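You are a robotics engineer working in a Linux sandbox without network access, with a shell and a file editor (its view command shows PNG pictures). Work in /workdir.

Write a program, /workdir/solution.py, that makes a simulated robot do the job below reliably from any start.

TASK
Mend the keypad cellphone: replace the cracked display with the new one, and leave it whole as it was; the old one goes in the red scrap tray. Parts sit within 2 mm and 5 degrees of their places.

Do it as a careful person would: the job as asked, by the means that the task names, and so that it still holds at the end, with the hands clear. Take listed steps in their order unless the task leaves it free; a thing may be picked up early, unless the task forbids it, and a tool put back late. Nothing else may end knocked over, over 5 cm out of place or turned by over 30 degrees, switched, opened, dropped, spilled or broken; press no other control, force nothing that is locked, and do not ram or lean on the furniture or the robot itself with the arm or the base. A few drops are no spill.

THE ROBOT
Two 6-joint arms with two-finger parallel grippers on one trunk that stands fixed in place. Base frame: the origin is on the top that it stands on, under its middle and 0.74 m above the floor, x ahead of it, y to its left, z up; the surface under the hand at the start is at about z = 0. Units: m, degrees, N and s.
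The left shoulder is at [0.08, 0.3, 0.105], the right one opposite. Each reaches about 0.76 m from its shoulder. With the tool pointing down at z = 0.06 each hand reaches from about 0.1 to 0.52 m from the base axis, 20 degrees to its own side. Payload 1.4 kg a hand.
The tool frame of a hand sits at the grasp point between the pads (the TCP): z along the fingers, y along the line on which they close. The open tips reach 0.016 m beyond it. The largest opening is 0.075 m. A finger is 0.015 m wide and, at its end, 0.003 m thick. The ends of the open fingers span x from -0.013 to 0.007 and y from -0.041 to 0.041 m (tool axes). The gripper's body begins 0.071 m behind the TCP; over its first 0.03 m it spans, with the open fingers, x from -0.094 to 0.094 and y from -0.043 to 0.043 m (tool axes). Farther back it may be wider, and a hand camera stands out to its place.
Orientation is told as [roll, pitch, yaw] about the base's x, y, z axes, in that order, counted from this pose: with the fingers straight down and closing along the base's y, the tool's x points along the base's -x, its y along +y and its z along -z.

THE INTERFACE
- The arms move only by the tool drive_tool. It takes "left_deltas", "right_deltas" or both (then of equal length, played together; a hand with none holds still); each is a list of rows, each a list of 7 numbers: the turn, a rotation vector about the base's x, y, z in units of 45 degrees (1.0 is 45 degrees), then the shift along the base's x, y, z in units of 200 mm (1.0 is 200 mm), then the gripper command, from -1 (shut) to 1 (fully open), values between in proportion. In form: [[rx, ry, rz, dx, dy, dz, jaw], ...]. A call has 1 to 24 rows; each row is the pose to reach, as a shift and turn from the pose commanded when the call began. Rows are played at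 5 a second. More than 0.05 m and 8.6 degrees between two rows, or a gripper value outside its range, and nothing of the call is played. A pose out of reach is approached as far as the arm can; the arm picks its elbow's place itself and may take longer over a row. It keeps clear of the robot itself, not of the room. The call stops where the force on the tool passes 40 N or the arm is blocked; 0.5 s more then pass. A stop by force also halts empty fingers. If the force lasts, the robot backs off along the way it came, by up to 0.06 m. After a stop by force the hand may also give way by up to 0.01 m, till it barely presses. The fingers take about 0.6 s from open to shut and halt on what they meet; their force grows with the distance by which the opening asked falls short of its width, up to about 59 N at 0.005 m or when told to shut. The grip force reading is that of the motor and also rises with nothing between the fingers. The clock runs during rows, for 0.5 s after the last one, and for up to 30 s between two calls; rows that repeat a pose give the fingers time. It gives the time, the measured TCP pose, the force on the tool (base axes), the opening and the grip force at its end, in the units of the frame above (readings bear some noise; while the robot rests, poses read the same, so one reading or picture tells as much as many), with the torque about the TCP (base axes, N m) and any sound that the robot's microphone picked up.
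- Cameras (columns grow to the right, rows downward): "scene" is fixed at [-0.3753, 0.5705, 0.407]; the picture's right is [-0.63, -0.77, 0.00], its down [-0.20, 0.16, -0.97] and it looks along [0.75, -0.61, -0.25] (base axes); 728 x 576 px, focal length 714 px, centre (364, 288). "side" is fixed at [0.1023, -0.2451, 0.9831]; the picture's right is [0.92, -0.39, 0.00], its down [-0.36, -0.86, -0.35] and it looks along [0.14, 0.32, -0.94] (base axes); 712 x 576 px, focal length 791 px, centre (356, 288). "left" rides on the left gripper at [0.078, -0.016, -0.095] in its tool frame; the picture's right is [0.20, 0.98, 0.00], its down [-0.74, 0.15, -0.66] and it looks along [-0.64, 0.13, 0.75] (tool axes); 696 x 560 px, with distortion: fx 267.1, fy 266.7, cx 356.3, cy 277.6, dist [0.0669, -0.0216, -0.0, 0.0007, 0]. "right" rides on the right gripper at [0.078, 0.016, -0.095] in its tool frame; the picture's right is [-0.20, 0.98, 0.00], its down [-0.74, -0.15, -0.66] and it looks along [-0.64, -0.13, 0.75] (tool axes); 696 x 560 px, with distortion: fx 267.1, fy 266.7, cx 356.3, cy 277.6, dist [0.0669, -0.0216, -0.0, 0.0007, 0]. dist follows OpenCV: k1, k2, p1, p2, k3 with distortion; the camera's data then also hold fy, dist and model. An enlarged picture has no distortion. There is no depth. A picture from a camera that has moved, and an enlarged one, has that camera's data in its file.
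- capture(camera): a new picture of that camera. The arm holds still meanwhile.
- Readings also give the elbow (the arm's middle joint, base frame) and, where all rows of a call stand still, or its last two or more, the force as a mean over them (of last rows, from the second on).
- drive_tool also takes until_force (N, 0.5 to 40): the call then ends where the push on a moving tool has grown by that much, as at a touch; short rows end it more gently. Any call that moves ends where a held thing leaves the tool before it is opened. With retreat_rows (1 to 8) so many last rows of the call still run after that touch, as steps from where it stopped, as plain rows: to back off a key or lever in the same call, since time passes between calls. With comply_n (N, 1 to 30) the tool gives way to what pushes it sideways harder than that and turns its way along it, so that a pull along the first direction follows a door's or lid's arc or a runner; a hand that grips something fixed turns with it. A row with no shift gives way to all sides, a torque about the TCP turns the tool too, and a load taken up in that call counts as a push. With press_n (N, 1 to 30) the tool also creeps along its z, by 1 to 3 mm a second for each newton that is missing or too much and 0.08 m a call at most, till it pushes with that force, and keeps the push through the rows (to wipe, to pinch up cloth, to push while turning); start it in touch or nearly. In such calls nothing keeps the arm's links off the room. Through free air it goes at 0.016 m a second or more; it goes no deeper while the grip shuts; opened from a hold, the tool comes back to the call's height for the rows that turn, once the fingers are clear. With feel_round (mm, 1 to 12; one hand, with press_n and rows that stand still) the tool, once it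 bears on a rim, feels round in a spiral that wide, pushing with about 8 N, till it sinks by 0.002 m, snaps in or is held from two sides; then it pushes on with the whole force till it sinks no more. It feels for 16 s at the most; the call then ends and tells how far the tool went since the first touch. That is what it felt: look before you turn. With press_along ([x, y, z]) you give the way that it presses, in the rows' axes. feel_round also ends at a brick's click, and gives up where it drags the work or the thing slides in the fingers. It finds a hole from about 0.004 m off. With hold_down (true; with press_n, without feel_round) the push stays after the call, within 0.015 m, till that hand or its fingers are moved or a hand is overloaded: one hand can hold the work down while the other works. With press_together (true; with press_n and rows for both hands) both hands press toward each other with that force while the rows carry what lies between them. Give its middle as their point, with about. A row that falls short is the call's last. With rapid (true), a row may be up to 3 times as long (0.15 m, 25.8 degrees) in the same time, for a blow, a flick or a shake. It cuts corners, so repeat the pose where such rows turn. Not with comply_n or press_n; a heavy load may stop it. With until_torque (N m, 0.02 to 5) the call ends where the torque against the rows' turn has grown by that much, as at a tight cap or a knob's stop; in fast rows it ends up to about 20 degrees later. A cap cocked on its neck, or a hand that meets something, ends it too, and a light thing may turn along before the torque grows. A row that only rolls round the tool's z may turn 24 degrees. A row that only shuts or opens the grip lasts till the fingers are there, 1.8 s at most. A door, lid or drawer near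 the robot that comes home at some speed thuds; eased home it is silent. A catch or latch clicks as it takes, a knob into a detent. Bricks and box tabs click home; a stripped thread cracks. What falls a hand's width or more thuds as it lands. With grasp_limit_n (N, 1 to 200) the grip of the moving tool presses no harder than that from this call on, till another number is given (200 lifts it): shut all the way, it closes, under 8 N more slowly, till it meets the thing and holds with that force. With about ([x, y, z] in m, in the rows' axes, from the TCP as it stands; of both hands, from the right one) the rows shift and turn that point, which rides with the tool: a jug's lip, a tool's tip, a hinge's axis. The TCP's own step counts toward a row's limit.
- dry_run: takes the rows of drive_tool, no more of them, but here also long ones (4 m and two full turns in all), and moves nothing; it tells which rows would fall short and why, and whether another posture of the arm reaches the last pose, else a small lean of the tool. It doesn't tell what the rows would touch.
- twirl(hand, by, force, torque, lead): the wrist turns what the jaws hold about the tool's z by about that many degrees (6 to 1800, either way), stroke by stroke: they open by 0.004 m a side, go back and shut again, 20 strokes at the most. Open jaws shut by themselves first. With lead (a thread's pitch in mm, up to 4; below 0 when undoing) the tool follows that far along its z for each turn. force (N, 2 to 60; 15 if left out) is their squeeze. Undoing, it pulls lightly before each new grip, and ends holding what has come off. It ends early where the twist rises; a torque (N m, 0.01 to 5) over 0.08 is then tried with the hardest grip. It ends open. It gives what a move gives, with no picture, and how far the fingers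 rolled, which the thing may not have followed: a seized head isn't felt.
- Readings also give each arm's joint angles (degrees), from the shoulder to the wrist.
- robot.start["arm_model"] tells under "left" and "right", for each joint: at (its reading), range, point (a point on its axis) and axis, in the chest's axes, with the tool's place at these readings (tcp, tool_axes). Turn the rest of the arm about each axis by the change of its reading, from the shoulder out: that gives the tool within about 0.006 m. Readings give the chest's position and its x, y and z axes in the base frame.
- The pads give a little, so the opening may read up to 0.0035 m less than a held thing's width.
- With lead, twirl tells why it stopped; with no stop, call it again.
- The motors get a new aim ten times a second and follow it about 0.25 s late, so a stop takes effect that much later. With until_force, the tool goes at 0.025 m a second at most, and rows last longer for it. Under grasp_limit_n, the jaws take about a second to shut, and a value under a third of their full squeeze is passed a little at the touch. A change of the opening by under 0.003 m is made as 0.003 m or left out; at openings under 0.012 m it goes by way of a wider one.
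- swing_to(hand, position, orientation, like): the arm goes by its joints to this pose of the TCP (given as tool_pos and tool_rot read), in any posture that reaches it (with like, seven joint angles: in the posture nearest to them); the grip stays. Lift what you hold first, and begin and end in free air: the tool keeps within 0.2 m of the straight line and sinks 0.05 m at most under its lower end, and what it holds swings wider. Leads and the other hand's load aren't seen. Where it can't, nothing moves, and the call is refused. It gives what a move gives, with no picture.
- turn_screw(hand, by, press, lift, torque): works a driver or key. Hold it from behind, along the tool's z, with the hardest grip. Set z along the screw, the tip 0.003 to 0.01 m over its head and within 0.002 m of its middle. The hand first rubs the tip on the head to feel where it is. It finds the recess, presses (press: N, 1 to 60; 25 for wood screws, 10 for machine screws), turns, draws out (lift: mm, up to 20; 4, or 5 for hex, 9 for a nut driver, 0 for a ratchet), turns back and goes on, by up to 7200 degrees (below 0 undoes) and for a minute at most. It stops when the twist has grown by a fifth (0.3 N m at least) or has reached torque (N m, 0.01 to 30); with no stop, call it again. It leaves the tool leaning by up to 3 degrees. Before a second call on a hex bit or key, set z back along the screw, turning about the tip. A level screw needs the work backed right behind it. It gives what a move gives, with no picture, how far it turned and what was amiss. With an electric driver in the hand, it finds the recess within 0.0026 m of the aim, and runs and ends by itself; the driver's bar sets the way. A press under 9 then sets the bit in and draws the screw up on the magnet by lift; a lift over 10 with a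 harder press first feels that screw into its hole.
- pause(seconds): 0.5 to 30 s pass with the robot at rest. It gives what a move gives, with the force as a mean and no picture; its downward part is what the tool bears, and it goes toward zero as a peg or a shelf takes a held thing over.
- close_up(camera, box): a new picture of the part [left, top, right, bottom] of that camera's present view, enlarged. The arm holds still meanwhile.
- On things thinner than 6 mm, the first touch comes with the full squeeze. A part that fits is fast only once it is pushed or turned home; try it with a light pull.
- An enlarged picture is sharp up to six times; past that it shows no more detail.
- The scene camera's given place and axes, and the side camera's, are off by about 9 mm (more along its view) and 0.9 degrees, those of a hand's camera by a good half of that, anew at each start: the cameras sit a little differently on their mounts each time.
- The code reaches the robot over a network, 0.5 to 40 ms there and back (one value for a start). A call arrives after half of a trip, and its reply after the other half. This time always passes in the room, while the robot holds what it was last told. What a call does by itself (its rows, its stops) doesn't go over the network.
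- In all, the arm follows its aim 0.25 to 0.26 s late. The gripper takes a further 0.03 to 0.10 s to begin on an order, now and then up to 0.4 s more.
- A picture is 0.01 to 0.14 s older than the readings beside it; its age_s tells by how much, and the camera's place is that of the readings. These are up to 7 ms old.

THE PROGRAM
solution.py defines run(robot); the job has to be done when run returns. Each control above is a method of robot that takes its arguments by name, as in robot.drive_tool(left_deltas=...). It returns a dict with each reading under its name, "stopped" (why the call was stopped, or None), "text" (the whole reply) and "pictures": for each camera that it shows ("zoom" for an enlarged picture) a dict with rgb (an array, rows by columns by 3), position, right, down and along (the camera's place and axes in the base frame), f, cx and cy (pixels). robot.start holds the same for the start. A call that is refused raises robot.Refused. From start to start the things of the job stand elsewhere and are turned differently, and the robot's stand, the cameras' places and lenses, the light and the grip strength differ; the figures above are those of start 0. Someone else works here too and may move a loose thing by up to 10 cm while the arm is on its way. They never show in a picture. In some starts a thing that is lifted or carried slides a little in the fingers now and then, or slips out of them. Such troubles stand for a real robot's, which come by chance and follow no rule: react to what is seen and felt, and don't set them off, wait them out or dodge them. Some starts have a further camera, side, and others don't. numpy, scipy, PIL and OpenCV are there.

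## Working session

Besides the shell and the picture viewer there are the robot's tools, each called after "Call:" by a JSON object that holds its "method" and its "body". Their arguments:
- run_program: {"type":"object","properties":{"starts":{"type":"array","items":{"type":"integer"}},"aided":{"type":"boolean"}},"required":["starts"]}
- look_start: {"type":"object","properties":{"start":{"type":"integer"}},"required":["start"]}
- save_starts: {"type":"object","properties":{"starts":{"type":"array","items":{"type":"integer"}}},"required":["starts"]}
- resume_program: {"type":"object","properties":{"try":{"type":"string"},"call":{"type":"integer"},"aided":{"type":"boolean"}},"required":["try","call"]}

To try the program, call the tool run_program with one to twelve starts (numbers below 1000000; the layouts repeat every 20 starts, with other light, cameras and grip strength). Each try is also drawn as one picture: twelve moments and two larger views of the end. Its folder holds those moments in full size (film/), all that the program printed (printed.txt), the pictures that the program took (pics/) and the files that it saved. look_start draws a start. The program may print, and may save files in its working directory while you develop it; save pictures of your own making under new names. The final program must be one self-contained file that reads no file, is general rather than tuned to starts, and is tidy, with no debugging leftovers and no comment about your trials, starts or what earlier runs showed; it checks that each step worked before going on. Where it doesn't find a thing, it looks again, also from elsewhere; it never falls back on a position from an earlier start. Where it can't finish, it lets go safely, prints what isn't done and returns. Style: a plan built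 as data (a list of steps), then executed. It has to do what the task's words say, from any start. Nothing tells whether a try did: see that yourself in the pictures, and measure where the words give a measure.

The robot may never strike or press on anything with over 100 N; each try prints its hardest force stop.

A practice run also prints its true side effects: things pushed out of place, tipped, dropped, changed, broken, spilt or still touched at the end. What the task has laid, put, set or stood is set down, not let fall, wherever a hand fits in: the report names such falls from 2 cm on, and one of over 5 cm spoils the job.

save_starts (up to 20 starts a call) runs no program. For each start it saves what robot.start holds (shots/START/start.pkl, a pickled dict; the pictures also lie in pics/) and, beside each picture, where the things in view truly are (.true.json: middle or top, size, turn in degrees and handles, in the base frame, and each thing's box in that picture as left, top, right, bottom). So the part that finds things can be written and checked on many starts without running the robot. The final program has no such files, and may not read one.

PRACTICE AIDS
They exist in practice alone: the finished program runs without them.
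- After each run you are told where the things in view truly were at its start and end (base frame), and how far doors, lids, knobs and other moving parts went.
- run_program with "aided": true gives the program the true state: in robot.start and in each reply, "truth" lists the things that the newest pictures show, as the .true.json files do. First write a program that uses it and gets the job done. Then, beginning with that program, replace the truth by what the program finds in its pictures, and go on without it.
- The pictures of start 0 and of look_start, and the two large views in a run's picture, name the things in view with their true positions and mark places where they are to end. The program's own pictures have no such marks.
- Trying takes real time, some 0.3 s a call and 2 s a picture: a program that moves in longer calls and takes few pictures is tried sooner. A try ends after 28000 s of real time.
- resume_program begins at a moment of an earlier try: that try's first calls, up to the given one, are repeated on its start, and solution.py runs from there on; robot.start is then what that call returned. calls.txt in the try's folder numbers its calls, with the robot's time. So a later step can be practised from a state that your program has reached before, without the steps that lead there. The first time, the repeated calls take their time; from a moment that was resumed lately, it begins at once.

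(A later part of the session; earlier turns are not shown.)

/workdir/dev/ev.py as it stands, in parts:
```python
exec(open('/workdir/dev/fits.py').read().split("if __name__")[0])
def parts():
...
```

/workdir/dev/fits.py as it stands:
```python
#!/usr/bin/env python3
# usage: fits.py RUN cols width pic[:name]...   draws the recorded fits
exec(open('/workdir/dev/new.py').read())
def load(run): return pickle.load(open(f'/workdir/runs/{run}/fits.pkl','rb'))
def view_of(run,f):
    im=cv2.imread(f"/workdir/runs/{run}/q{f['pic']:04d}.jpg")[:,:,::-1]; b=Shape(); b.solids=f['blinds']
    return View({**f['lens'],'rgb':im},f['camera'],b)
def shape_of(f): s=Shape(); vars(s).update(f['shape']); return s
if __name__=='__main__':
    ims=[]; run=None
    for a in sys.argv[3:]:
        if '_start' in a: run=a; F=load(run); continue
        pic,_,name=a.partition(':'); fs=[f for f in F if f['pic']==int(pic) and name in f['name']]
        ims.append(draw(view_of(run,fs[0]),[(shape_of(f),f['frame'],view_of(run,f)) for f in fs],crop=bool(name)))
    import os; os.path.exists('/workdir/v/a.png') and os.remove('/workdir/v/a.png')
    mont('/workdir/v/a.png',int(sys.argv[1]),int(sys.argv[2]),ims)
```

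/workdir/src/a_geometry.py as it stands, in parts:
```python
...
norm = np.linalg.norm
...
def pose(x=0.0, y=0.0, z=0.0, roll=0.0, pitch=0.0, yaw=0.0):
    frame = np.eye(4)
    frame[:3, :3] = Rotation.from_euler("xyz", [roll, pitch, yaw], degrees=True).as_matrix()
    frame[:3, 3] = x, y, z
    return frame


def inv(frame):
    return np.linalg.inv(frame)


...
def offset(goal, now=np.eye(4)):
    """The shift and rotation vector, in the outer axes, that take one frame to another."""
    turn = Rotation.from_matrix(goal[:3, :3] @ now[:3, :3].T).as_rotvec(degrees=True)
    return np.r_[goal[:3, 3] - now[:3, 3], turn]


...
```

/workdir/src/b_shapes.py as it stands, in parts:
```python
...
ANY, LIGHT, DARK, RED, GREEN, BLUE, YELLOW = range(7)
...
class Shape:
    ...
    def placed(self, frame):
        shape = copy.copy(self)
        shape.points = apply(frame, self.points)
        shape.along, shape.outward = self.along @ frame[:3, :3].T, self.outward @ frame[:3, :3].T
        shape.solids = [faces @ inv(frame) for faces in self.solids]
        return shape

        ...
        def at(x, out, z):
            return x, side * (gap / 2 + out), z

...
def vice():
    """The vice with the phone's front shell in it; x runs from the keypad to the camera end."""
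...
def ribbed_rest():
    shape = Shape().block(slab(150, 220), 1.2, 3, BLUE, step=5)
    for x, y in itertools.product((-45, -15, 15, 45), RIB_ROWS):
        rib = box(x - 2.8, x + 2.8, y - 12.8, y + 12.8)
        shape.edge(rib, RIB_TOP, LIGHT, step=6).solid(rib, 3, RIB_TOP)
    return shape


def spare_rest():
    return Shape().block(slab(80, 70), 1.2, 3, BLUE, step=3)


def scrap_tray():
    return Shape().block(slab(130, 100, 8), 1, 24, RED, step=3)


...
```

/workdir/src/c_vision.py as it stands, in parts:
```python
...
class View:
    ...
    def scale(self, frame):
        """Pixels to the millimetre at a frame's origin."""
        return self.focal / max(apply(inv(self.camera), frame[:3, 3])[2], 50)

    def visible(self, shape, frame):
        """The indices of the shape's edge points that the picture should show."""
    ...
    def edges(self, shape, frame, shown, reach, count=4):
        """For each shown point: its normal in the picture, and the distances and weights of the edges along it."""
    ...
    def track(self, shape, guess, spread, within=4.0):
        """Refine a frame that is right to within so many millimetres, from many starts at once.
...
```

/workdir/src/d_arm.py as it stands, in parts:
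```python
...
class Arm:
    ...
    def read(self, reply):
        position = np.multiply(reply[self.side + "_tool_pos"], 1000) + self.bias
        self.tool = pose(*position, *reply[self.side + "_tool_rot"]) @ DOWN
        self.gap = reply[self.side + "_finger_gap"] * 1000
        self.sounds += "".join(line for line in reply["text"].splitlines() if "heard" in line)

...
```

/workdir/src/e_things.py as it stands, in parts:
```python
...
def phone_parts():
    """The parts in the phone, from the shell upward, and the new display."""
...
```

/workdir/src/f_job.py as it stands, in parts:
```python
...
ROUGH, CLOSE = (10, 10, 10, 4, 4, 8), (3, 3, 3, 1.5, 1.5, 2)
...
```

View /workdir/v/a.png

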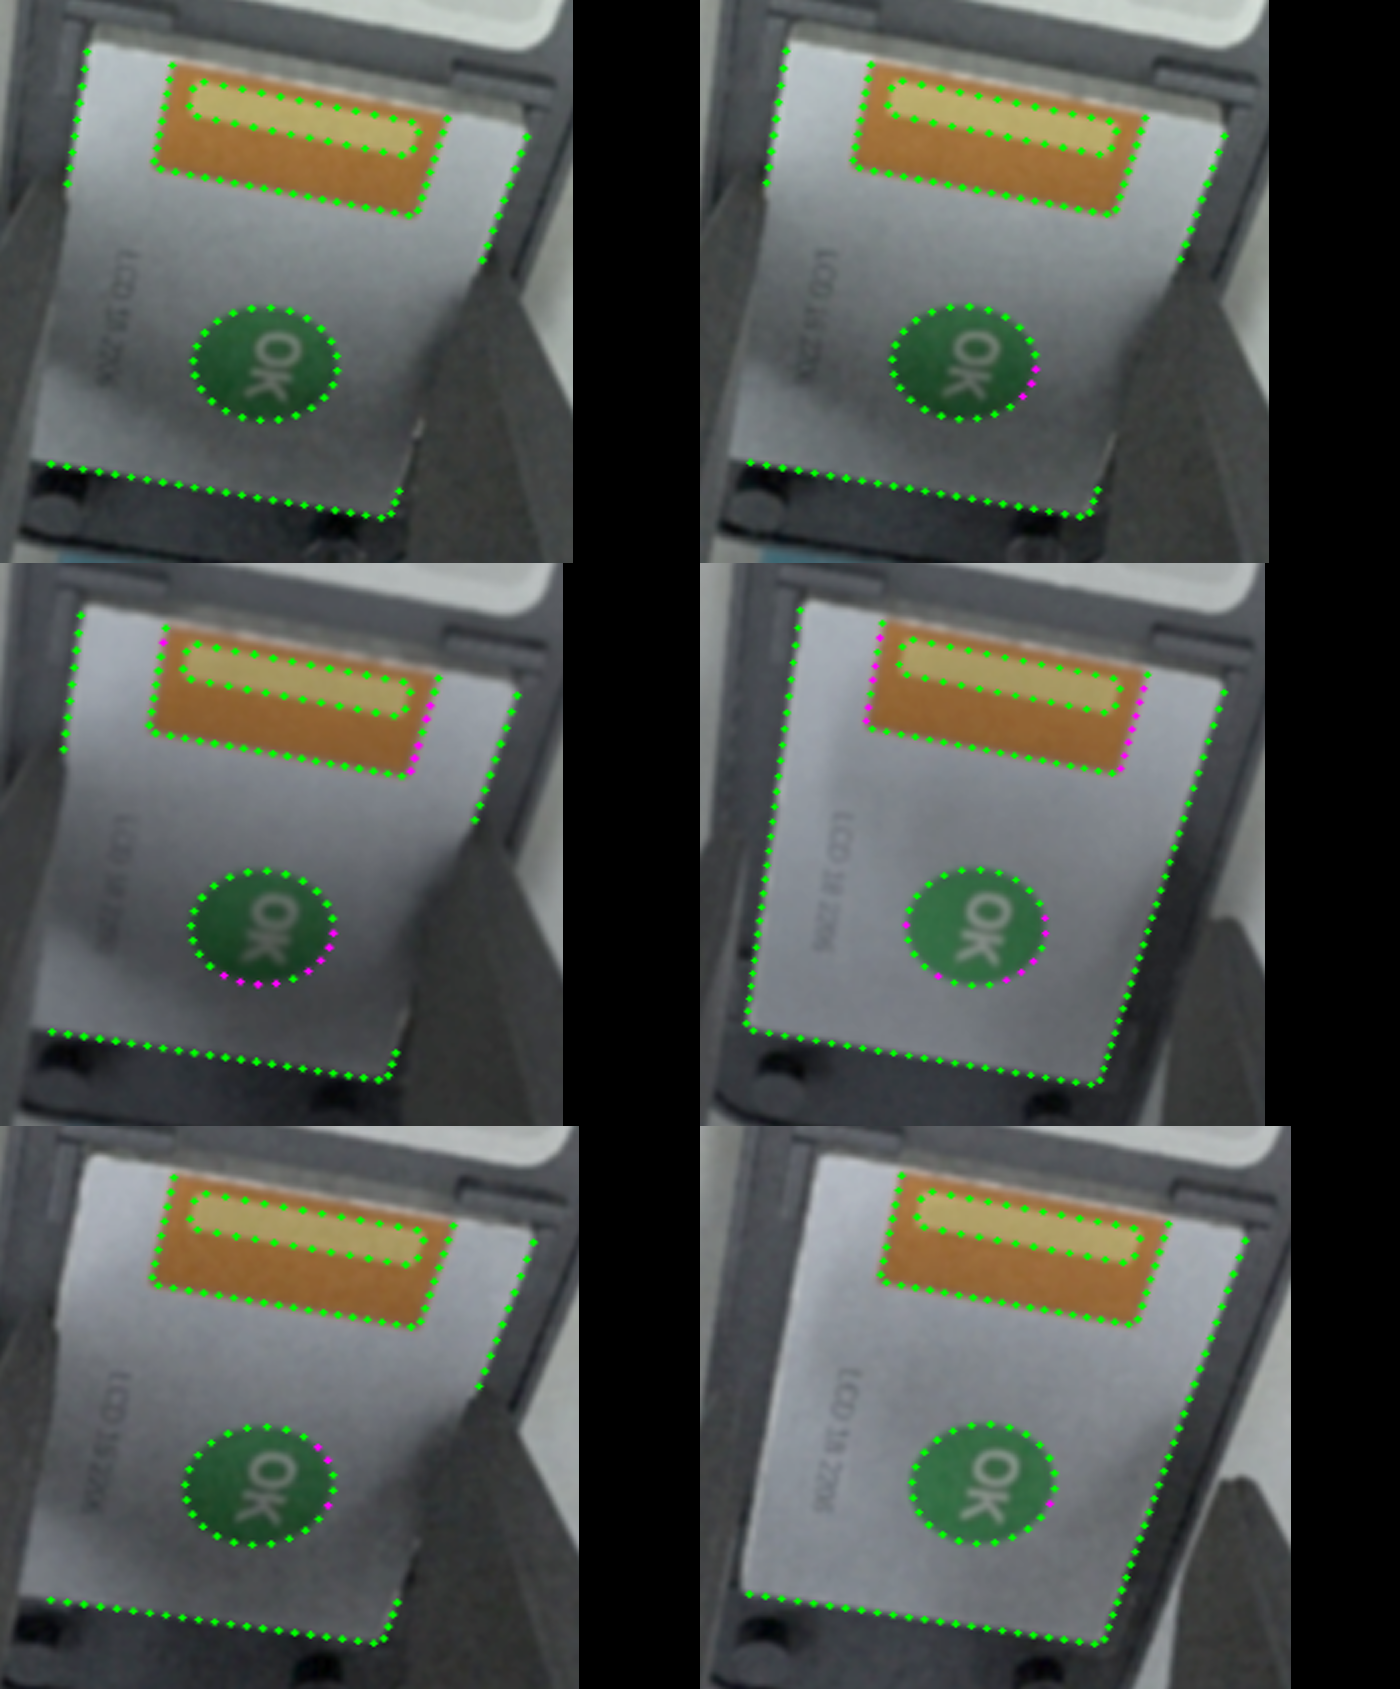

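```bash
cd /workdir/runs; sed -n 1,75p 018_start2/log.txt | cut -c1-200
```

```text
   0 == calibrate  t=0
   1    l 6x[-67.00 3.40 -1.70 0.50 -0.10 -0.50]  T [329.50 298.40 129.40 -0.40 0.50 0.40] F [3.8, -0.4, 1.2] gap 75.0  
   2   track q2 shape96 0.99/84 moved [3.24 5.03 -3.97 -0.17 0.14 0.06] at [326.25 303.44 133.36 -179.77 -0.64 -179.66] 0.0s
   3    r 6x[-69.50 -3.30 -0.80 -0.40 0.40 0.50]  T [331.00 -299.50 130.40 0.30 0.40 -0.50] F [3.5, 1.3, 1.4] gap 75.0  
   4   track q4 shape96 0.95/84 moved [-2.97 0.44 8.40 -0.03 -0.08 -0.04] at [333.92 -299.04 121.98 179.67 -0.32 179.54] 0.0s
   4 truth new display [167.0, -149.0, 14.0] -127.0 0; grey chassis [355.0, 10.0, 31.0] -90.0 0; red back cover [355.0, 10.0, 35.0] -90.0 0; ribbed parts rest [350.0, 235.0, 6.0] -90.0 0; red scrap tr
   4 == survey  t=3.8
   4 -- find   t=3.8
   5    l 13x[-3.50 48.49 0.60 0.16 -0.64 -50.40]  T [325.00 348.40 129.70 0.10 -0.40 -50.10] F [3.5, 0.2, 1.0] gap 75.0  
   6    r 16x[-1.93 23.03 -0.40 -0.04 -0.53 65.50]  T [326.80 -277.50 128.30 0.30 -0.20 64.80] F [2.6, 1.0, 0.3] gap 75.0  
   7   search q7 scrap tray 0.98/129 moved [92.02 -58.68 -7.66 -0.73 -0.55 -155.10] at [419.08 -219.22 -7.66 -0.73 -0.55 -90.30] 0.5s
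   8   search q8 scrap tray 0.94/129 moved [2.23 -2.16 3.68 -0.09 0.16 0.04] at [416.95 -221.41 -3.94 -0.83 -0.39 -90.25] 0.3s
   8   search q8 spare part's rest 1.00/100 moved [48.89 201.76 -4.32 0.11 0.87 -12.07] at [165.06 -147.36 -4.32 0.11 0.87 52.73] 0.4s
   9   search q9 spare part's rest 1.00/100 moved [-0.75 -2.53 2.57 0.03 0.04 0.00] at [166.65 -149.46 -1.74 0.14 0.91 52.74] 0.2s
   9 -- inspect right spare part's rest t=10.7
  10    r 14x[-160.15 128.04 1.70 -0.21 -0.31 49.91]  T [168.50 -147.70 131.70 -0.80 -0.70 115.60] F [2.5, 1.4, 1.9] gap 75.0  
  11   search q11 spare part's rest 1.00/100 moved [-0.93 -3.78 0.64 -0.94 -0.69 -0.35] at [169.10 -152.48 -1.10 -0.81 0.22 52.39] 0.3s
  11 -- find   t=15.7
  12    r 17x[157.50 -199.19 -1.70 -0.63 0.93 -65.59]  T [325.00 -348.20 129.40 0.10 0.50 49.60] F [-3.9, 0.5, -1.4] gap 75.0  
  13    l 5x[4.07 -24.87 0.30 0.26 0.32 -4.90]  T [329.10 322.80 130.00 0.10 -0.20 -55.60] F [-1.5, 0.8, -1.7] gap 75.0  
  14   search q14 phone 0.18/555 moved [119.14 17.84 -25.14 -4.66 -4.55 143.98] at [411.13 234.58 -25.14 -4.66 -4.55 88.38] 1.8s
  14   search q14 ribbed rest 0.95/244 moved [69.60 -51.61 -6.15 -8.56 1.05 -38.52] at [325.84 236.21 -6.15 -8.56 1.05 -94.12] 0.5s
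  15   search q15 ribbed rest 0.97/244 moved [-0.19 -0.36 0.37 0.00 -0.09 0.00] at [325.55 236.42 -5.72 -8.55 0.96 -94.10] 0.4s
  16    l 9x[-24.30 -136.91 0.00 0.16 0.16 -29.40]  T [306.10 186.10 132.20 0.20 -0.30 -85.10] F [1.5, -0.8, 0.6] gap 75.0  
  17   search q17 phone 0.46/624 moved [153.09 15.04 -19.55 -8.76 4.27 -9.61] at [334.16 34.86 -19.55 -8.76 4.27 -94.71] 1.7s
  18   search q18 phone 0.69/625 moved [0.72 1.19 0.06 1.87 0.54 0.33] at [335.29 34.06 -19.72 -6.87 4.85 -94.47] 1.3s
  19    l 9x[-91.13 -107.27 -2.20 0.33 0.15 -29.90]  T [214.20 78.20 128.50 -0.10 0.40 -114.90] F [-0.7, 3.6, -1.4] gap 75.0  
  20   search q20 phone 0.51/652 moved [-29.45 156.59 -13.79 -1.09 7.16 20.51] at [368.63 38.98 -13.79 -1.09 7.16 -94.39] 1.5s
  21   search q21 phone 0.60/647 moved [-0.25 -1.10 0.65 -1.96 0.09 0.09] at [367.56 39.23 -13.09 -3.04 7.25 -94.30] 1.2s
  22    l 7x[-84.22 -39.00 1.50 -0.39 0.15 -20.10]  T [130.20 39.90 130.40 0.20 -0.10 -135.10] F [-0.6, 2.6, -1.2] gap 75.0  
  23   search q23 phone 0.33/409 moved [185.35 -184.49 -0.79 -6.72 -3.60 133.06] at [-131.32 39.75 -0.79 -6.72 -3.60 -2.04] 1.5s
  24   search q24 phone 0.32/408 moved [-8.86 -6.54 -8.59 -8.30 -0.21 -0.50] at [-139.93 32.55 -9.10 -14.99 -3.87 -2.52] 1.1s
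  25    l 24x[151.07 414.97 -0.40 0.07 0.25 110.10]  T [279.90 455.60 129.60 0.20 0.40 -24.30] F [-2.3, -2.3, -2.2] gap 75.0  
  26    l 2x[0.00 0.00 0.00 0.00 0.00 0.00]  T [280.00 455.70 129.70 0.20 0.40 -24.40] F [-2.7, -2.3, -0.8] gap 75.0  
  27   search q27 phone 0.25/486 moved [70.56 -144.09 13.78 -9.88 6.62 -147.06] at [284.74 295.33 13.78 -9.88 6.62 -171.46] 1.4s
  28    l 8x[-84.90 78.13 0.30 -0.28 -0.35 24.40]  T [196.50 532.80 128.60 -0.10 -0.10 0.10] F [0.0, -1.0, -0.9] gap 75.0  
  29   search q29 phone 0.06/511 moved [175.95 -195.50 15.99 -1.76 15.83 -46.15] at [372.79 337.61 15.99 -1.76 15.83 -46.05] 1.5s
  29 -- inspect left spare part's rest t=49.7
  30    l 24x[198.36 -323.79 0.77 0.53 -1.08 -75.09]  T [398.00 210.20 130.10 0.90 -1.20 -75.60] F [-4.0, 1.0, -2.7] gap 75.0  
  31    l 23x[-238.74 -307.61 0.63 -0.64 -0.72 -61.46]  T [156.90 -97.40 131.90 1.90 -1.70 -137.10] F [-0.5, 4.3, -1.6] gap 75.0  
  32   search q32 spare part's rest 1.00/100 moved [50.32 3.85 -2.57 6.31 -5.37 -3.83] at [196.79 -110.30 -3.91 5.48 -5.21 48.64] 0.2s
  33   search q33 new display 1.00/138 moved [0.57 0.53 1.65 0.02 -0.44 179.92] at [196.93 -111.31 9.73 -5.47 4.76 -131.40] 0.3s
  33 truth new display [167.0, -149.0, 14.0] -127.0 0; grey chassis [355.0, 10.0, 31.0] -90.0 0; red back cover [355.0, 10.0, 35.0] -90.0 0; spare part rest [167.0, -149.0, 6.0] -127.0 0; red scrap tr
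  33 == put_aside back cover  t=61.8
  33 -- take_out back cover t=61.8
  33 -- grasp left back cover phone t=61.8
  34    l 13x[184.04 126.79 -55.81 9.00 4.75 42.77]  T [341.70 30.20 76.30 -6.00 5.00 -94.90] F [0.2, -1.1, 1.9] gap 55.0  
  35   search q35 phone 0.40/556 moved [-4.81 23.75 22.25 -10.14 1.46 0.25] at [361.70 35.16 -0.13 -17.01 6.33 -94.40] 2.2s
  35 !! Lost('the phone is not where it was')
  35 truth new display [167.0, -149.0, 14.0] -127.0 0; grey chassis [355.0, 10.0, 31.0] -90.0 0; red back cover [355.0, 10.0, 35.0] -90.0 0; red scrap tray [415.0, -220.0, 13.0] -90.0 0; ribbed parts 
  35 == recover  t=65.6
  35 -- find_again phone t=65.6
  35 -- find   t=65.6
  36    l 8x[-87.45 82.17 53.70 -5.92 -5.10 -9.37]  T [252.20 110.10 128.80 -0.70 -0.60 -102.90] F [2.3, -3.6, 1.3] gap 55.0  
  37   search q37 phone 0.58/531 moved [46.03 117.03 2.10 1.53 0.31 8.57] at [355.75 39.92 -16.98 -2.97 6.39 -94.48] 1.9s
  38   search q38 phone 0.64/540 moved [0.91 -0.11 0.16 -1.49 0.22 0.09] at [355.57 39.01 -16.92 -4.44 6.61 -94.41] 1.6s
  39    l 8x[-95.43 -62.20 1.20 0.24 -0.90 -26.12]  T [157.80 47.50 130.20 0.30 -0.10 -129.70] F [-1.0, 3.8, -1.4] gap 55.0  
  40   search q40 phone 0.21/528 moved [101.84 -132.41 0.24 -0.23 -1.37 125.20] at [-9.10 53.12 0.14 7.15 0.25 -4.46] 1.7s
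  41    l 13x[157.56 164.50 -0.20 0.18 0.27 50.68]  T [315.60 213.90 129.00 0.00 0.70 -78.30] F [1.4, -1.2, 0.8] gap 55.0  
  42   search q42 phone 0.47/377 moved [182.82 -21.37 -1.34 -0.81 0.29 -15.95] at [331.14 31.17 -19.78 -7.51 3.79 -94.38] 1.7s
  43   search q43 phone 0.70/375 moved [-0.66 -0.44 1.38 -0.02 0.39 0.24] at [330.93 31.75 -18.32 -7.52 4.21 -94.19] 1.4s
  44    l 8x[13.47 109.63 1.00 -0.65 -0.28 23.30]  T [328.50 323.40 130.20 0.00 -0.10 -55.10] F [0.8, -0.6, 0.1] gap 55.0  
  45   search q45 phone 0.35/404 moved [202.76 -156.68 7.30 -1.90 7.13 -37.22] at [317.24 67.34 0.08 -9.48 7.86 -93.20] 1.7s
  46   search q46 phone 0.60/330 moved [33.48 -2.12 5.99 1.49 -2.98 -0.69] at [314.24 33.43 1.70 -8.04 4.80 -93.39] 1.2s
  47    l 9x[-23.70 -137.51 -0.20 0.10 0.03 -29.90]  T [304.70 184.60 131.20 0.00 -0.60 -85.80] F [-0.6, 0.4, -0.3] gap 55.0  
  48   search q48 phone 0.43/623 moved [152.43 19.80 -0.97 -1.54 0.15 -8.64] at [335.01 34.81 -20.38 -7.80 4.37 -94.57] 1.9s
  49   search q49 phone 0.69/625 moved [0.37 0.69 0.13 0.90 0.46 0.21] at [335.67 34.38 -20.38 -6.89 4.86 -94.42] 1.8s
  50    l 9x[-89.73 -105.77 -1.20 0.60 -0.11 -29.20]  T [216.30 79.70 130.00 -0.10 -0.30 -114.80] F [-1.0, 2.3, 0.0] gap 55.0  
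  51   search q51 phone 0.51/652 moved [-26.54 154.72 1.88 2.22 0.49 20.52] at [367.75 39.72 -14.50 -1.15 7.25 -94.39] 1.8s
  52   search q52 phone 0.61/647 moved [-0.13 -0.87 0.71 -1.91 0.06 0.08] at [366.90 39.82 -13.76 -3.05 7.31 -94.31] 1.3s
  53    l 7x[-86.32 -40.50 0.00 0.19 -0.25 -20.20]  T [129.10 40.00 129.40 0.20 0.50 -135.20] F [0.7, 2.8, -2.0] gap 55.0  
  54   search q54 phone 0.20/543 moved [84.74 -101.64 -6.28 5.41 -2.35 134.25] at [-2.69 52.85 -8.03 12.96 -2.00 -1.13] 1.4s
  55    l 24x[152.17 414.87 0.60 -0.62 0.13 110.20]  T [281.50 454.70 130.40 -0.00 0.30 -24.50] F [-1.8, -0.4, -0.5] gap 55.0  
  56    l 2x[0.00 0.00 0.00 0.00 0.00 0.00]  T [281.60 454.60 130.50 0.10 0.30 -24.50] F [-0.6, 0.1, 0.2] gap 55.0  
  57   search q57 phone 0.23/488 moved [137.28 -160.94 14.69 -4.67 -1.48 -160.30] at [342.14 252.12 13.40 -1.29 -8.24 175.02] 1.7s
```

```bash
cd /workdir/runs; awk '/== discard/{f=1} f' 018_start11/log.txt | cut -c1-200 | sed -n 1,50p
```

```text
 138 == discard cracked display t=233.4
 138 -- take_out cracked display t=233.4
 138 -- grasp left cracked display phone t=233.4
 139    l 5x[0.00 0.00 37.80 0.00 0.00 -0.00]  T [349.80 236.80 79.80 0.90 1.70 90.40] F [0.9, -0.5, -1.7] gap 55.1  
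 140    l 24x[22.93 -166.90 -0.14 -2.85 -2.93 -129.50]  T [372.70 68.60 81.60 -2.10 0.20 -37.90] F [-4.4, 3.3, -1.4] gap 41.1  
 141    l 15x[-17.09 -74.58 -0.06 -1.50 -0.75 -51.26]  T [355.40 -4.80 82.20 -1.90 -1.20 -89.90] F [-5.1, 5.3, -1.6] gap 41.1  
 142   search q142 phone 0.96/732 moved [0.84 -2.85 -0.36 -0.29 0.38 -0.29] at [351.42 11.76 -0.09 -2.42 -0.68 -90.77] 1.0s
 143    l 5x[-2.51 -0.98 -2.60 0.52 0.52 -0.88]  T [353.70 -4.90 79.10 -2.30 -0.80 -91.00] F [-5.0, 6.5, -1.1] gap 41.1  
 144    l 5x[-0.14 -0.70 -22.63 0.12 0.12 0.23]  T [353.10 -5.60 59.20 -2.50 -0.50 -91.10] F [-0.4, 0.4, 0.7] gap 41.1  
 145   search q145 phone 0.93/693 moved [-0.08 1.11 0.05 0.14 -0.12 0.11] at [352.53 11.82 -0.08 -2.28 -0.79 -90.66] 0.7s
 146    l 10x[0.86 0.02 -12.59 -0.22 -0.14 0.38]  T [353.00 -4.90 43.60 -2.70 -0.30 -91.00] F [3.3, -3.6, 2.2] gap 41.1  
 147   track q147 phone 0.92/636 moved [-1.42 1.97 0.26 0.09 -0.22 0.25] at [354.53 13.23 0.07 -2.19 -1.00 -90.39] 0.1s
 148    l 10x[3.07 0.70 2.86 -0.65 -0.43 0.55]  T [355.40 -3.80 44.90 -2.40 -0.80 -90.40] F [2.3, -1.9, -0.1] gap 41.1  
 149   track q149 phone 0.95/686 moved [0.40 -0.43 0.69 0.05 -0.05 0.02] at [354.12 12.84 0.79 -2.14 -1.05 -90.37] 0.1s
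 150    l 10x[0.06 -0.42 -3.14 -0.18 -0.18 0.02]  T [355.80 -4.70 42.40 -2.00 -1.00 -90.30] F [3.8, -4.4, 0.6] gap 41.1  
 151   track q151 phone 0.93/654 moved [-0.14 0.24 -0.01 -0.04 0.03 -0.01] at [354.36 12.97 0.77 -2.18 -1.02 -90.38] 0.1s
 152    l 10x[-0.01 0.22 -0.61 -0.01 0.11 -0.05]  T [355.80 -4.40 42.20 -2.20 -1.00 -90.20] F [-2.4, 3.0, -1.3] gap 41.1  
 153   track q153 phone 0.94/654 moved [-0.02 0.05 -0.31 -0.03 0.05 0.01] at [354.40 12.99 0.46 -2.21 -0.97 -90.38] 0.1s
 154    l 10x[0.02 0.03 -0.72 0.02 0.00 -0.11]  T [355.00 -4.20 41.30 -2.10 -0.90 -90.40] F [4.7, -5.5, 2.1] gap 41.1  
 155   track q155 phone 0.95/649 moved [0.00 0.24 0.08 0.01 -0.07 -0.02] at [354.64 12.99 0.53 -2.20 -1.04 -90.39] 0.1s
 156    l 3x[0.00 0.00 0.00 0.00 0.00 0.00] {'grasp_limit_n': 20} T [355.80 -5.10 42.00 -2.00 -1.20 -90.30] F [-0.7, 0.0, 0.6] gap 34.1  
 157    l 7x[-0.48 1.41 15.99 0.00 0.00 0.00]  SEAT [0.63 0.16 14.91 0.10 -0.20 -0.01] F [-0.6, -0.7, -0.6] gap 23.4 stopped in row 7 (left hand): the held thing left the tool; the commanded pose is n
 157 !! Lost('the cracked display slipped from the fingers')
 157 truth new display [285.0, -150.0, 14.0] -76.0 0; grey chassis [258.0, 393.0, 6.0] -90.0 0; red back cover [424.0, 236.0, 10.0] 90.0 0; cracked display [350.0, -6.0, 27.0] -103.0 5; spare part res
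 157 == recover  t=266.2
 158    l 5x[0.00 0.00 23.63 -0.00 -0.00 0.00]  T [356.60 -5.90 81.80 -1.70 -1.50 -90.30] F [-4.5, 4.4, -3.3] gap 0.0  
 158 -- find_again cracked display t=267.8
 158 -- find   t=267.8
 159    l 10x[-108.48 112.13 48.20 1.25 -1.90 -15.51]  T [247.60 104.80 128.30 -0.40 -0.50 -105.10] F [2.2, -2.5, 1.2] gap 0.0  
 160   search q160 cracked display 0.77/162 moved [84.00 124.90 18.81 -5.05 -1.71 1.30] at [346.97 -8.57 17.34 -7.01 -3.16 -103.74] 0.4s
 160   search q160 cracked display 0.77/162 moved [82.50 123.49 6.62 -5.33 -1.30 1.32] at [346.07 -6.73 19.16 -7.29 -2.75 -103.73] 0.4s
 160   search q160 cracked display 0.78/162 moved [81.83 122.91 -6.62 -5.62 -1.59 1.13] at [345.72 -5.91 19.91 -7.57 -3.05 -103.91] 0.4s
 161   search q161 cracked display 1.00/162 moved [0.10 -0.51 -0.06 0.48 1.68 0.44] at [345.20 -5.89 19.93 -7.10 -1.33 -103.69] 0.2s
 161 truth new display [285.0, -150.0, 14.0] -76.0 0; long green board [350.0, 236.0, 13.0] 90.0 0; grey chassis [258.0, 393.0, 6.0] -90.0 0; red back cover [424.0, 236.0, 10.0] 90.0 0; cracked displa
 161 == discard cracked display t=270.3
 161 -- pick_up cracked display right t=270.3
 161 !! Trouble('the cracked display lies out of reach')
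 161 truth new display [285.0, -150.0, 14.0] -76.0 0; long green board [350.0, 236.0, 13.0] 90.0 0; grey chassis [258.0, 393.0, 6.0] -90.0 0; red back cover [424.0, 236.0, 10.0] 90.0 0; cracked displa
 161 == recover  t=270.3
 161 truth new display [285.0, -150.0, 14.0] -76.0 0; long green board [350.0, 236.0, 13.0] 90.0 0; grey chassis [258.0, 393.0, 6.0] -90.0 0; red back cover [424.0, 236.0, 10.0] 90.0 0; cracked displa
 161 == discard cracked display t=270.3
 161 -- pick_up cracked display right t=270.3
 161 !! Trouble('the cracked display lies out of reach')
 161 truth new display [285.0, -150.0, 14.0] -76.0 0; long green board [350.0, 236.0, 13.0] 90.0 0; grey chassis [258.0, 393.0, 6.0] -90.0 0; red back cover [424.0, 236.0, 10.0] 90.0 0; cracked displa
 161 == recover  t=270.3
 161 truth new display [285.0, -150.0, 14.0] -76.0 0; long green board [350.0, 236.0, 13.0] 90.0 0; grey chassis [258.0, 393.0, 6.0] -90.0 0; red back cover [424.0, 236.0, 10.0] 90.0 0; cracked displa
 161 == discard cracked display t=270.3
 161 -- pick_up cracked display right t=270.3
 161 !! Trouble('the cracked display lies out of reach')
 161 truth new display [285.0, -150.0, 14.0] -76.0 0; long green board [350.0, 236.0, 13.0] 90.0 0; grey chassis [258.0, 393.0, 6.0] -90.0 0; red back cover [424.0, 236.0, 10.0] 90.0 0; cracked displa
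```

```bash
cd /workdir; python3 dev/fits.py 2 800 018_start2 18:phone 21:phone 35:phone 43:phone
```

```text
(no output)
```

View /workdir/v/a.png

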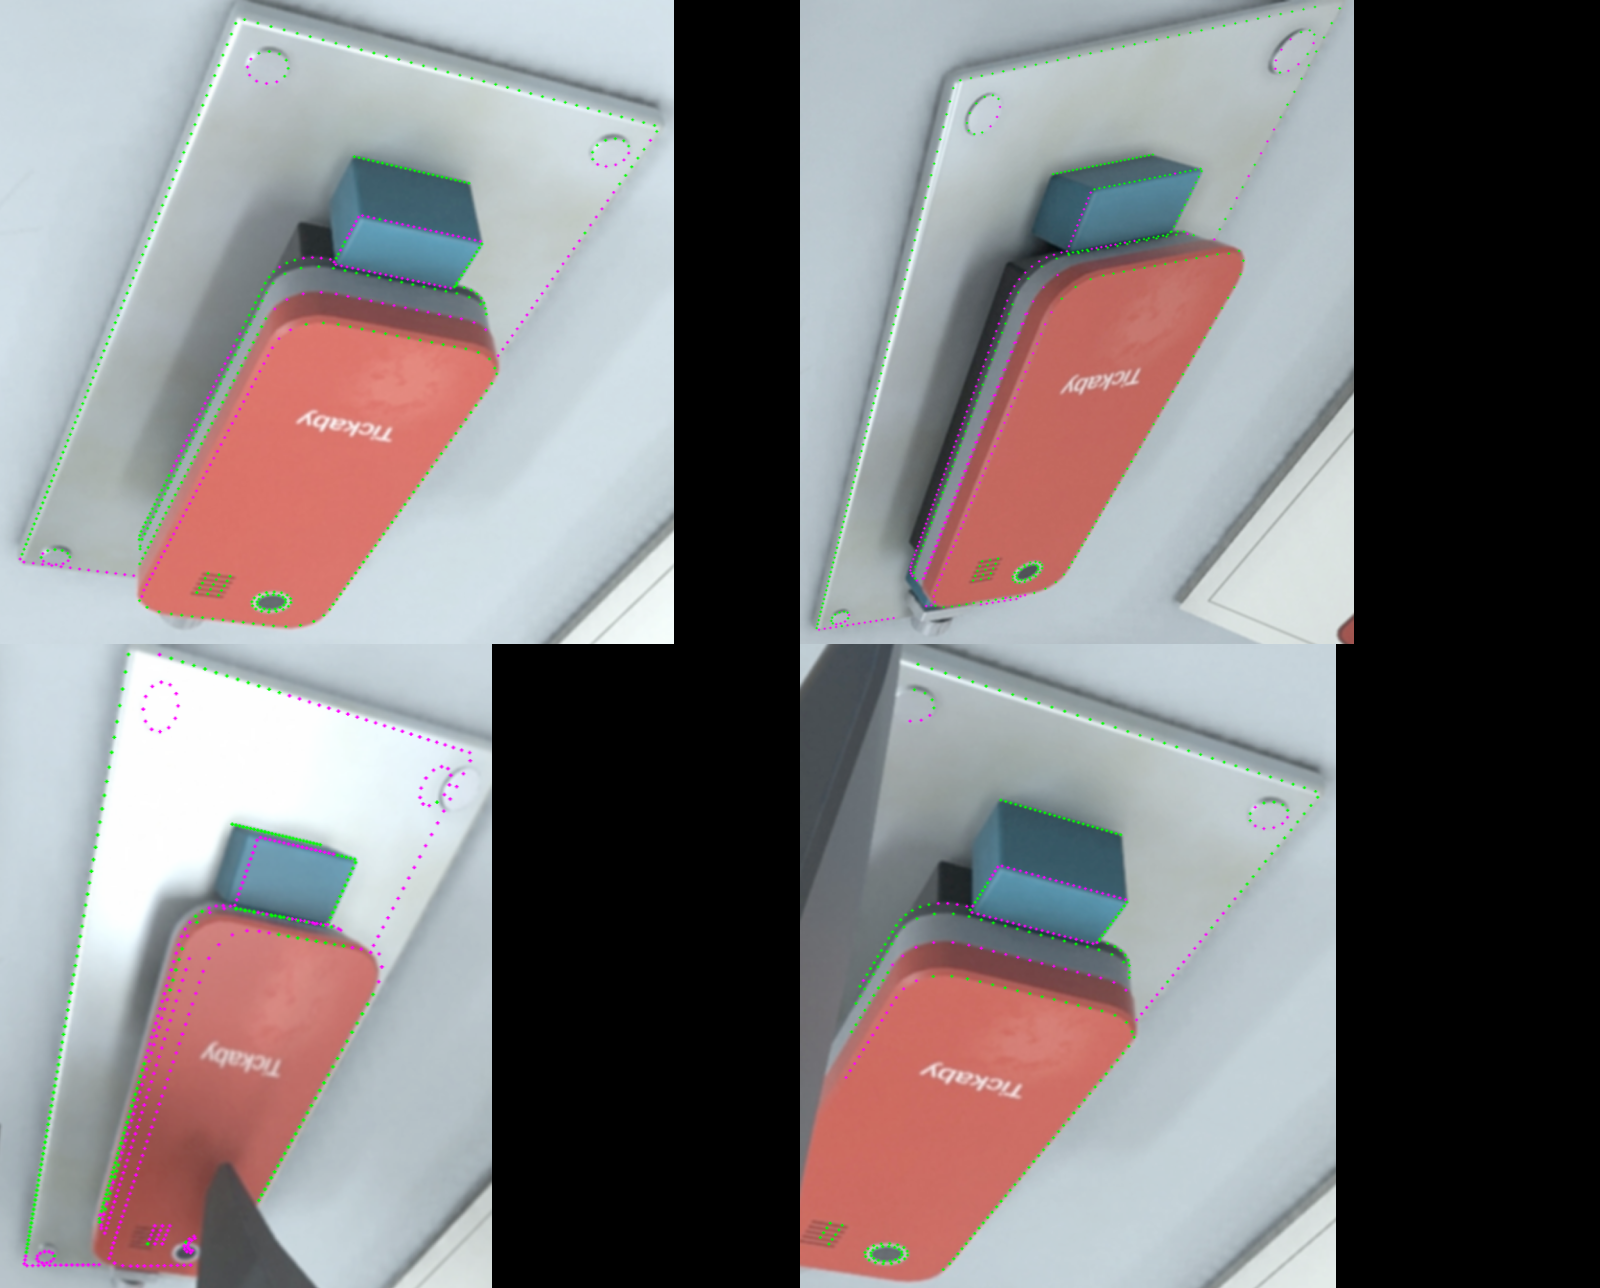

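```bash
cd /workdir; cat > dev/groups.py <<'EOF'
#!/usr/bin/env python3
# usage: groups.py NAME INSIDE_COUNT runs...   per-edge-group hit rates of the present model at recorded (refitted) frames
exec(open('/workdir/dev/fits.py').read().split("if __name__")[0])
name, ninside = sys.argv[1], int(sys.argv[2]); runs = sys.argv[3:]
inside, new = phone_parts()
M = {p.name: p.shape for p in (*inside, new)}
M.update({'ribbed rest': ribbed_rest(), 'scrap tray': scrap_tray(), "spare part's rest": spare_rest()})
M['phone'] = sum((p.shape.placed(p.seat) for p in inside[:ninside]), vice())
S = M[name]
key = [(round(float(z), 2), int(t), int(f)) for z, t, f in zip(S.points[:, 2], S.tone, S.facing)]
keys = list(dict.fromkeys(key)); gid = np.array([keys.index(k) for k in key])
table = {}
for run in runs:
    F = [f for f in load(run) if f['name'] == name and f['share'] > 0.58 and (name != 'phone' or (len(f['inside']) == ninside and 'new display' not in f['inside'][:1] or len(f['inside']) == ninside > 1))]
    F = F[::max(1, len(F) // 8)]
    hit, seen, sh = np.zeros(len(keys)), np.zeros(len(keys)), []
    for f in F:
        v = view_of(run, f); fit = v.track(S, f['frame'], CLOSE, 1.5); i = v.visible(S, fit.frame)
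        n, p, w = v.edges(S, fit.frame, i, 2); met = ((w > 0) & (abs(p) < max(0.8, 0.25 * v.scale(fit.frame)))).any(1)
        np.add.at(hit, gid[i], met); np.add.at(seen, gid[i], 1); sh.append(met.mean())
    if F: table[run] = hit, seen, len(F), min(sh), np.mean(sh)
T = 'ANY LIGHT DARK RED GREEN BLUE YELLOW'.split()
print(' ' * 26, ' '.join(f"{r.split('start')[1]:>4}" for r in table))
for g, k in enumerate(keys):
    n = sum(t[1][g] for t in table.values()) / sum(t[2] for t in table.values())
    if n > 0.5: print(f"z{k[0]:6.2f} {T[k[1]]:6} {['ALL','NEAR','FAR'][k[2]]:4} n{n:5.0f}", ' '.join(f"{t[0][g] / t[1][g] * 100:4.0f}" if t[1][g] else '   -' for t in table.values()))
print('mean'.ljust(26), ' '.join(f"{t[4] * 100:4.0f}" for t in table.values()))
print('min'.ljust(26), ' '.join(f"{t[3] * 100:4.0f}" for t in table.values()))
EOF
export OMP_NUM_THREADS=1 OPENBLAS_NUM_THREADS=1; R=$(cd runs; ls -d 017_* 018_*); for n in 5 3 0; do python3 dev/groups.py phone $n $R; done
```

```text
                              0   11   12    6    1   10   11   12   16   17    2    4    6    9
z  4.80 LIGHT  ALL  n  153   78   90   74   92   84   82   93   75   79   85   78   76   95   89
z  7.00 LIGHT  ALL  n   32   64   52   52   60   57   63   71   54   66   65   48   63   72   59
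z 23.10 BLUE   ALL  n   64   76   34   71   72   68   72   76   66   87   76   58   66   77   79
z  6.80 DARK   NEAR n   25   99   98  100  100   91   98  100  100   99  100   99   97  100   87
z 23.10 BLUE   FAR  n    2    0    0    7    -    -    0    -    5   10    -   39   50    0    -
z 23.65 DARK   FAR  n    2   71   80   65  100  100   64  100   67   60   67   58   67  100  100
z 22.00 DARK   NEAR n   28   90   24   79   81   79   34   58   81   48   75   24   79   87   87
z 24.35 ANY    NEAR n   28   78   93   85   86   81   82   90   84   93   86   87   85   89   88
z 31.05 LIGHT  NEAR n    4    -    0    0    0    0    0    0    0    0    0    0    0    0    0
z 37.20 RED    FAR  n   76   86   96   90   93   90   90   84   89   85   87   90   81   93   91
z 31.20 RED    NEAR n   13  100   78  100    -    -   24  100  100   68    -   39  100    -   84
z 38.15 LIGHT  NEAR n   30   52   56   67   91   90   90   79   67   77   90   33   78   93   75
z 38.55 DARK   ALL  n   27   89   77   80  100   75   88   99   93   99   95   79   79   99   98
z 38.55 BLUE   ALL  n   14  100  100   88  100   86  100  100   98   98  100   87   95  100  100
mean                         80   70   76   83   81   79   86   77   83   84   63   78   89   85
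min                          65   55   57   57   66   62   75   60   63   76   59   65   76   62
                              0   12    1   10   11   12   16   17    4    6    9
z  4.80 LIGHT  ALL  n  139   90   77   91   87   88   84   86   83   83   97   95
z  7.00 LIGHT  ALL  n   25   83   71   77   82   74   75   78   71   72   82   81
z 23.10 BLUE   ALL  n   68   95   95   93   92   97   94   97   97   90   98   98
z  6.80 DARK   NEAR n   26   99   99   98  100  100   99   99   99   98  100  100
z 23.10 BLUE   FAR  n   11   29   14   17   20   14   14   12   19   17   11   13
z 23.65 DARK   FAR  n   30   50   63   47   45   67   64   66   65   53   72   64
z 22.00 DARK   NEAR n   12   75   73   89   79   85   68   76   65   86   79   69
z 24.35 ANY    NEAR n   18   80   78   71   76   88   80   88   81   65   80   90
z 31.05 ANY    FAR  n   61   74   80   90   83   84   82   82   83   87   91   88
z 31.05 LIGHT  NEAR n   18   68   93   92   93   91   91   89   94   91   90   80
z 36.20 ANY    FAR  n   44   77   80   72   76   88   85   85   76   76   86   86
z 36.20 LIGHT  NEAR n   25   91   85   90   89   87   83   87   83   87   83   90
z 36.20 LIGHT  ALL  n   30   91   94   89   93   95   94   94   95   88   97   95
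z 31.20 LIGHT  ALL  n   39  100  100  100  100  100  100  100  100  100  100  100
z 36.80 DARK   ALL  n   33  100  100  100  100  100  100  100  100   97  100  100
mean                         84   84   88   86   89   85   86   85   84   91   89
min                          79   82   86   83   88   82   82   84   75   88   86
                              0    1   10   12   16   17    4    6    9
z  4.80 LIGHT  ALL  n  121   95   98   93   92   93   92   91   99  100
z  7.00 LIGHT  ALL  n    5   88  100   90   69   78   90   85   85   74
z 23.10 BLUE   ALL  n   67   88   50   77   50   82   90   42   69   80
z 23.10 BLUE   FAR  n   19   69   78   83   81   77   80   76   74   67
z 23.65 DARK   FAR  n   89   82   97   90   89   87   86   91   89   88
z 22.00 DARK   NEAR n   13   97  100   98   98   94  100   91   88   98
z 23.90 LIGHT  ALL  n  170  100  100  100  100  100  100  100  100  100
mean                         94   91   93   88   92   93   87   92   94
min                          92   89   91   85   90   91   84   90   90
```

```bash
cd /workdir; cat > dev/slope.py <<'EOF'
exec(open('/workdir/dev/fits.py').read().split("if __name__")[0])
for run in sys.argv[1:]:
    F=[f for f in load(run) if f['name']=='phone' and f['share']>0.75 and norm(f['tools'][0][:2,3]-f['frame'][:2,3])<45 and f['tools'][0][2,3]<100]
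    if len(F)<15: continue
    W=pose(yaw=-90)
    true=np.array([(W@inv(f['frame'])@f['tools'][0])[:3,3] for f in F]); read=np.array([f['tools'][0][:3,3] for f in F])
    rot=np.array([offset(W,f['frame'])[3:] for f in F])   # turn that takes reading to truth
    Rm=Rotation.from_rotvec(rot.mean(0),degrees=True).as_matrix()
    A=np.c_[read[:,2]-read[:,2].mean(),np.ones(len(F))]; c=np.linalg.lstsq(A,true-read,rcond=None)[0]
    res=(true-read)-A@c
    print(run[4:].ljust(8),len(F),'turn',rot.mean(0),'sd',rot.std(0),'| if rigid',np.degrees(Rm[:2,2]),'real slope deg',np.degrees(c[0]),'res',res.std(0))
EOF
export OMP_NUM_THREADS=1; python3 dev/slope.py $(cd runs; ls -d 017_* 018_*)
```

```text
start0   52 turn [ 1.49  1.62 -0.38] sd [0.12 0.12 0.09] | if rigid [ 1.62 -1.5 ] real slope deg [ 0.43 -0.71 -0.7 ] res [0.38 0.49 0.38]
start12  19 turn [ 1.09 -0.61 -1.97] sd [0.08 0.08 0.13] | if rigid [-0.63 -1.08] real slope deg [-0.15 -0.71 -0.86] res [0.45 0.39 0.18]
start1   55 turn [ 0.4  -0.69  1.85] sd [0.07 0.07 0.12] | if rigid [-0.68 -0.42] real slope deg [ 0.12  0.45 -0.56] res [0.26 0.35 0.21]
start10  57 turn [ 0.93  0.79 -1.21] sd [0.11 0.1  0.13] | if rigid [ 0.78 -0.94] real slope deg [ 0.88  0.49 -1.07] res [0.44 0.43 0.31]
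start11  30 turn [ 0.9  -2.19  0.51] sd [0.09 0.07 0.14] | if rigid [-2.19 -0.91] real slope deg [1.82 1.73 0.43] res [0.34 0.4  0.43]
start12  62 turn [ 1.13 -0.61 -1.98] sd [0.08 0.1  0.12] | if rigid [-0.63 -1.12] real slope deg [ 0.99 -0.1  -0.64] res [0.42 0.32 0.31]
start16  57 turn [-1.65 -4.83  7.07] sd [0.16 0.1  0.14] | if rigid [-4.91  1.34] real slope deg [ 0.58 -0.05 -0.74] res [0.45 0.45 0.35]
start17  345 turn [-0.56 -2.56 -1.84] sd [0.06 0.05 0.08] | if rigid [-2.55  0.6 ] real slope deg [0.33 0.22 0.32] res [0.32 0.29 0.25]
start4   54 turn [ 1.14 -0.91 -0.95] sd [0.08 0.14 0.09] | if rigid [-0.92 -1.13] real slope deg [ 0.03 -0.1  -0.7 ] res [0.38 0.32 0.27]
start6   75 turn [3.4  2.84 0.82] sd [0.09 0.08 0.12] | if rigid [ 2.86 -3.38] real slope deg [ 0.31  1.01 -0.85] res [0.35 0.52 0.32]
start9   69 turn [-0.06  1.12  2.34] sd [0.08 0.12 0.11] | if rigid [1.12 0.08] real slope deg [ 0.66  1.31 -0.29] res [0.26 0.58 0.31]
```

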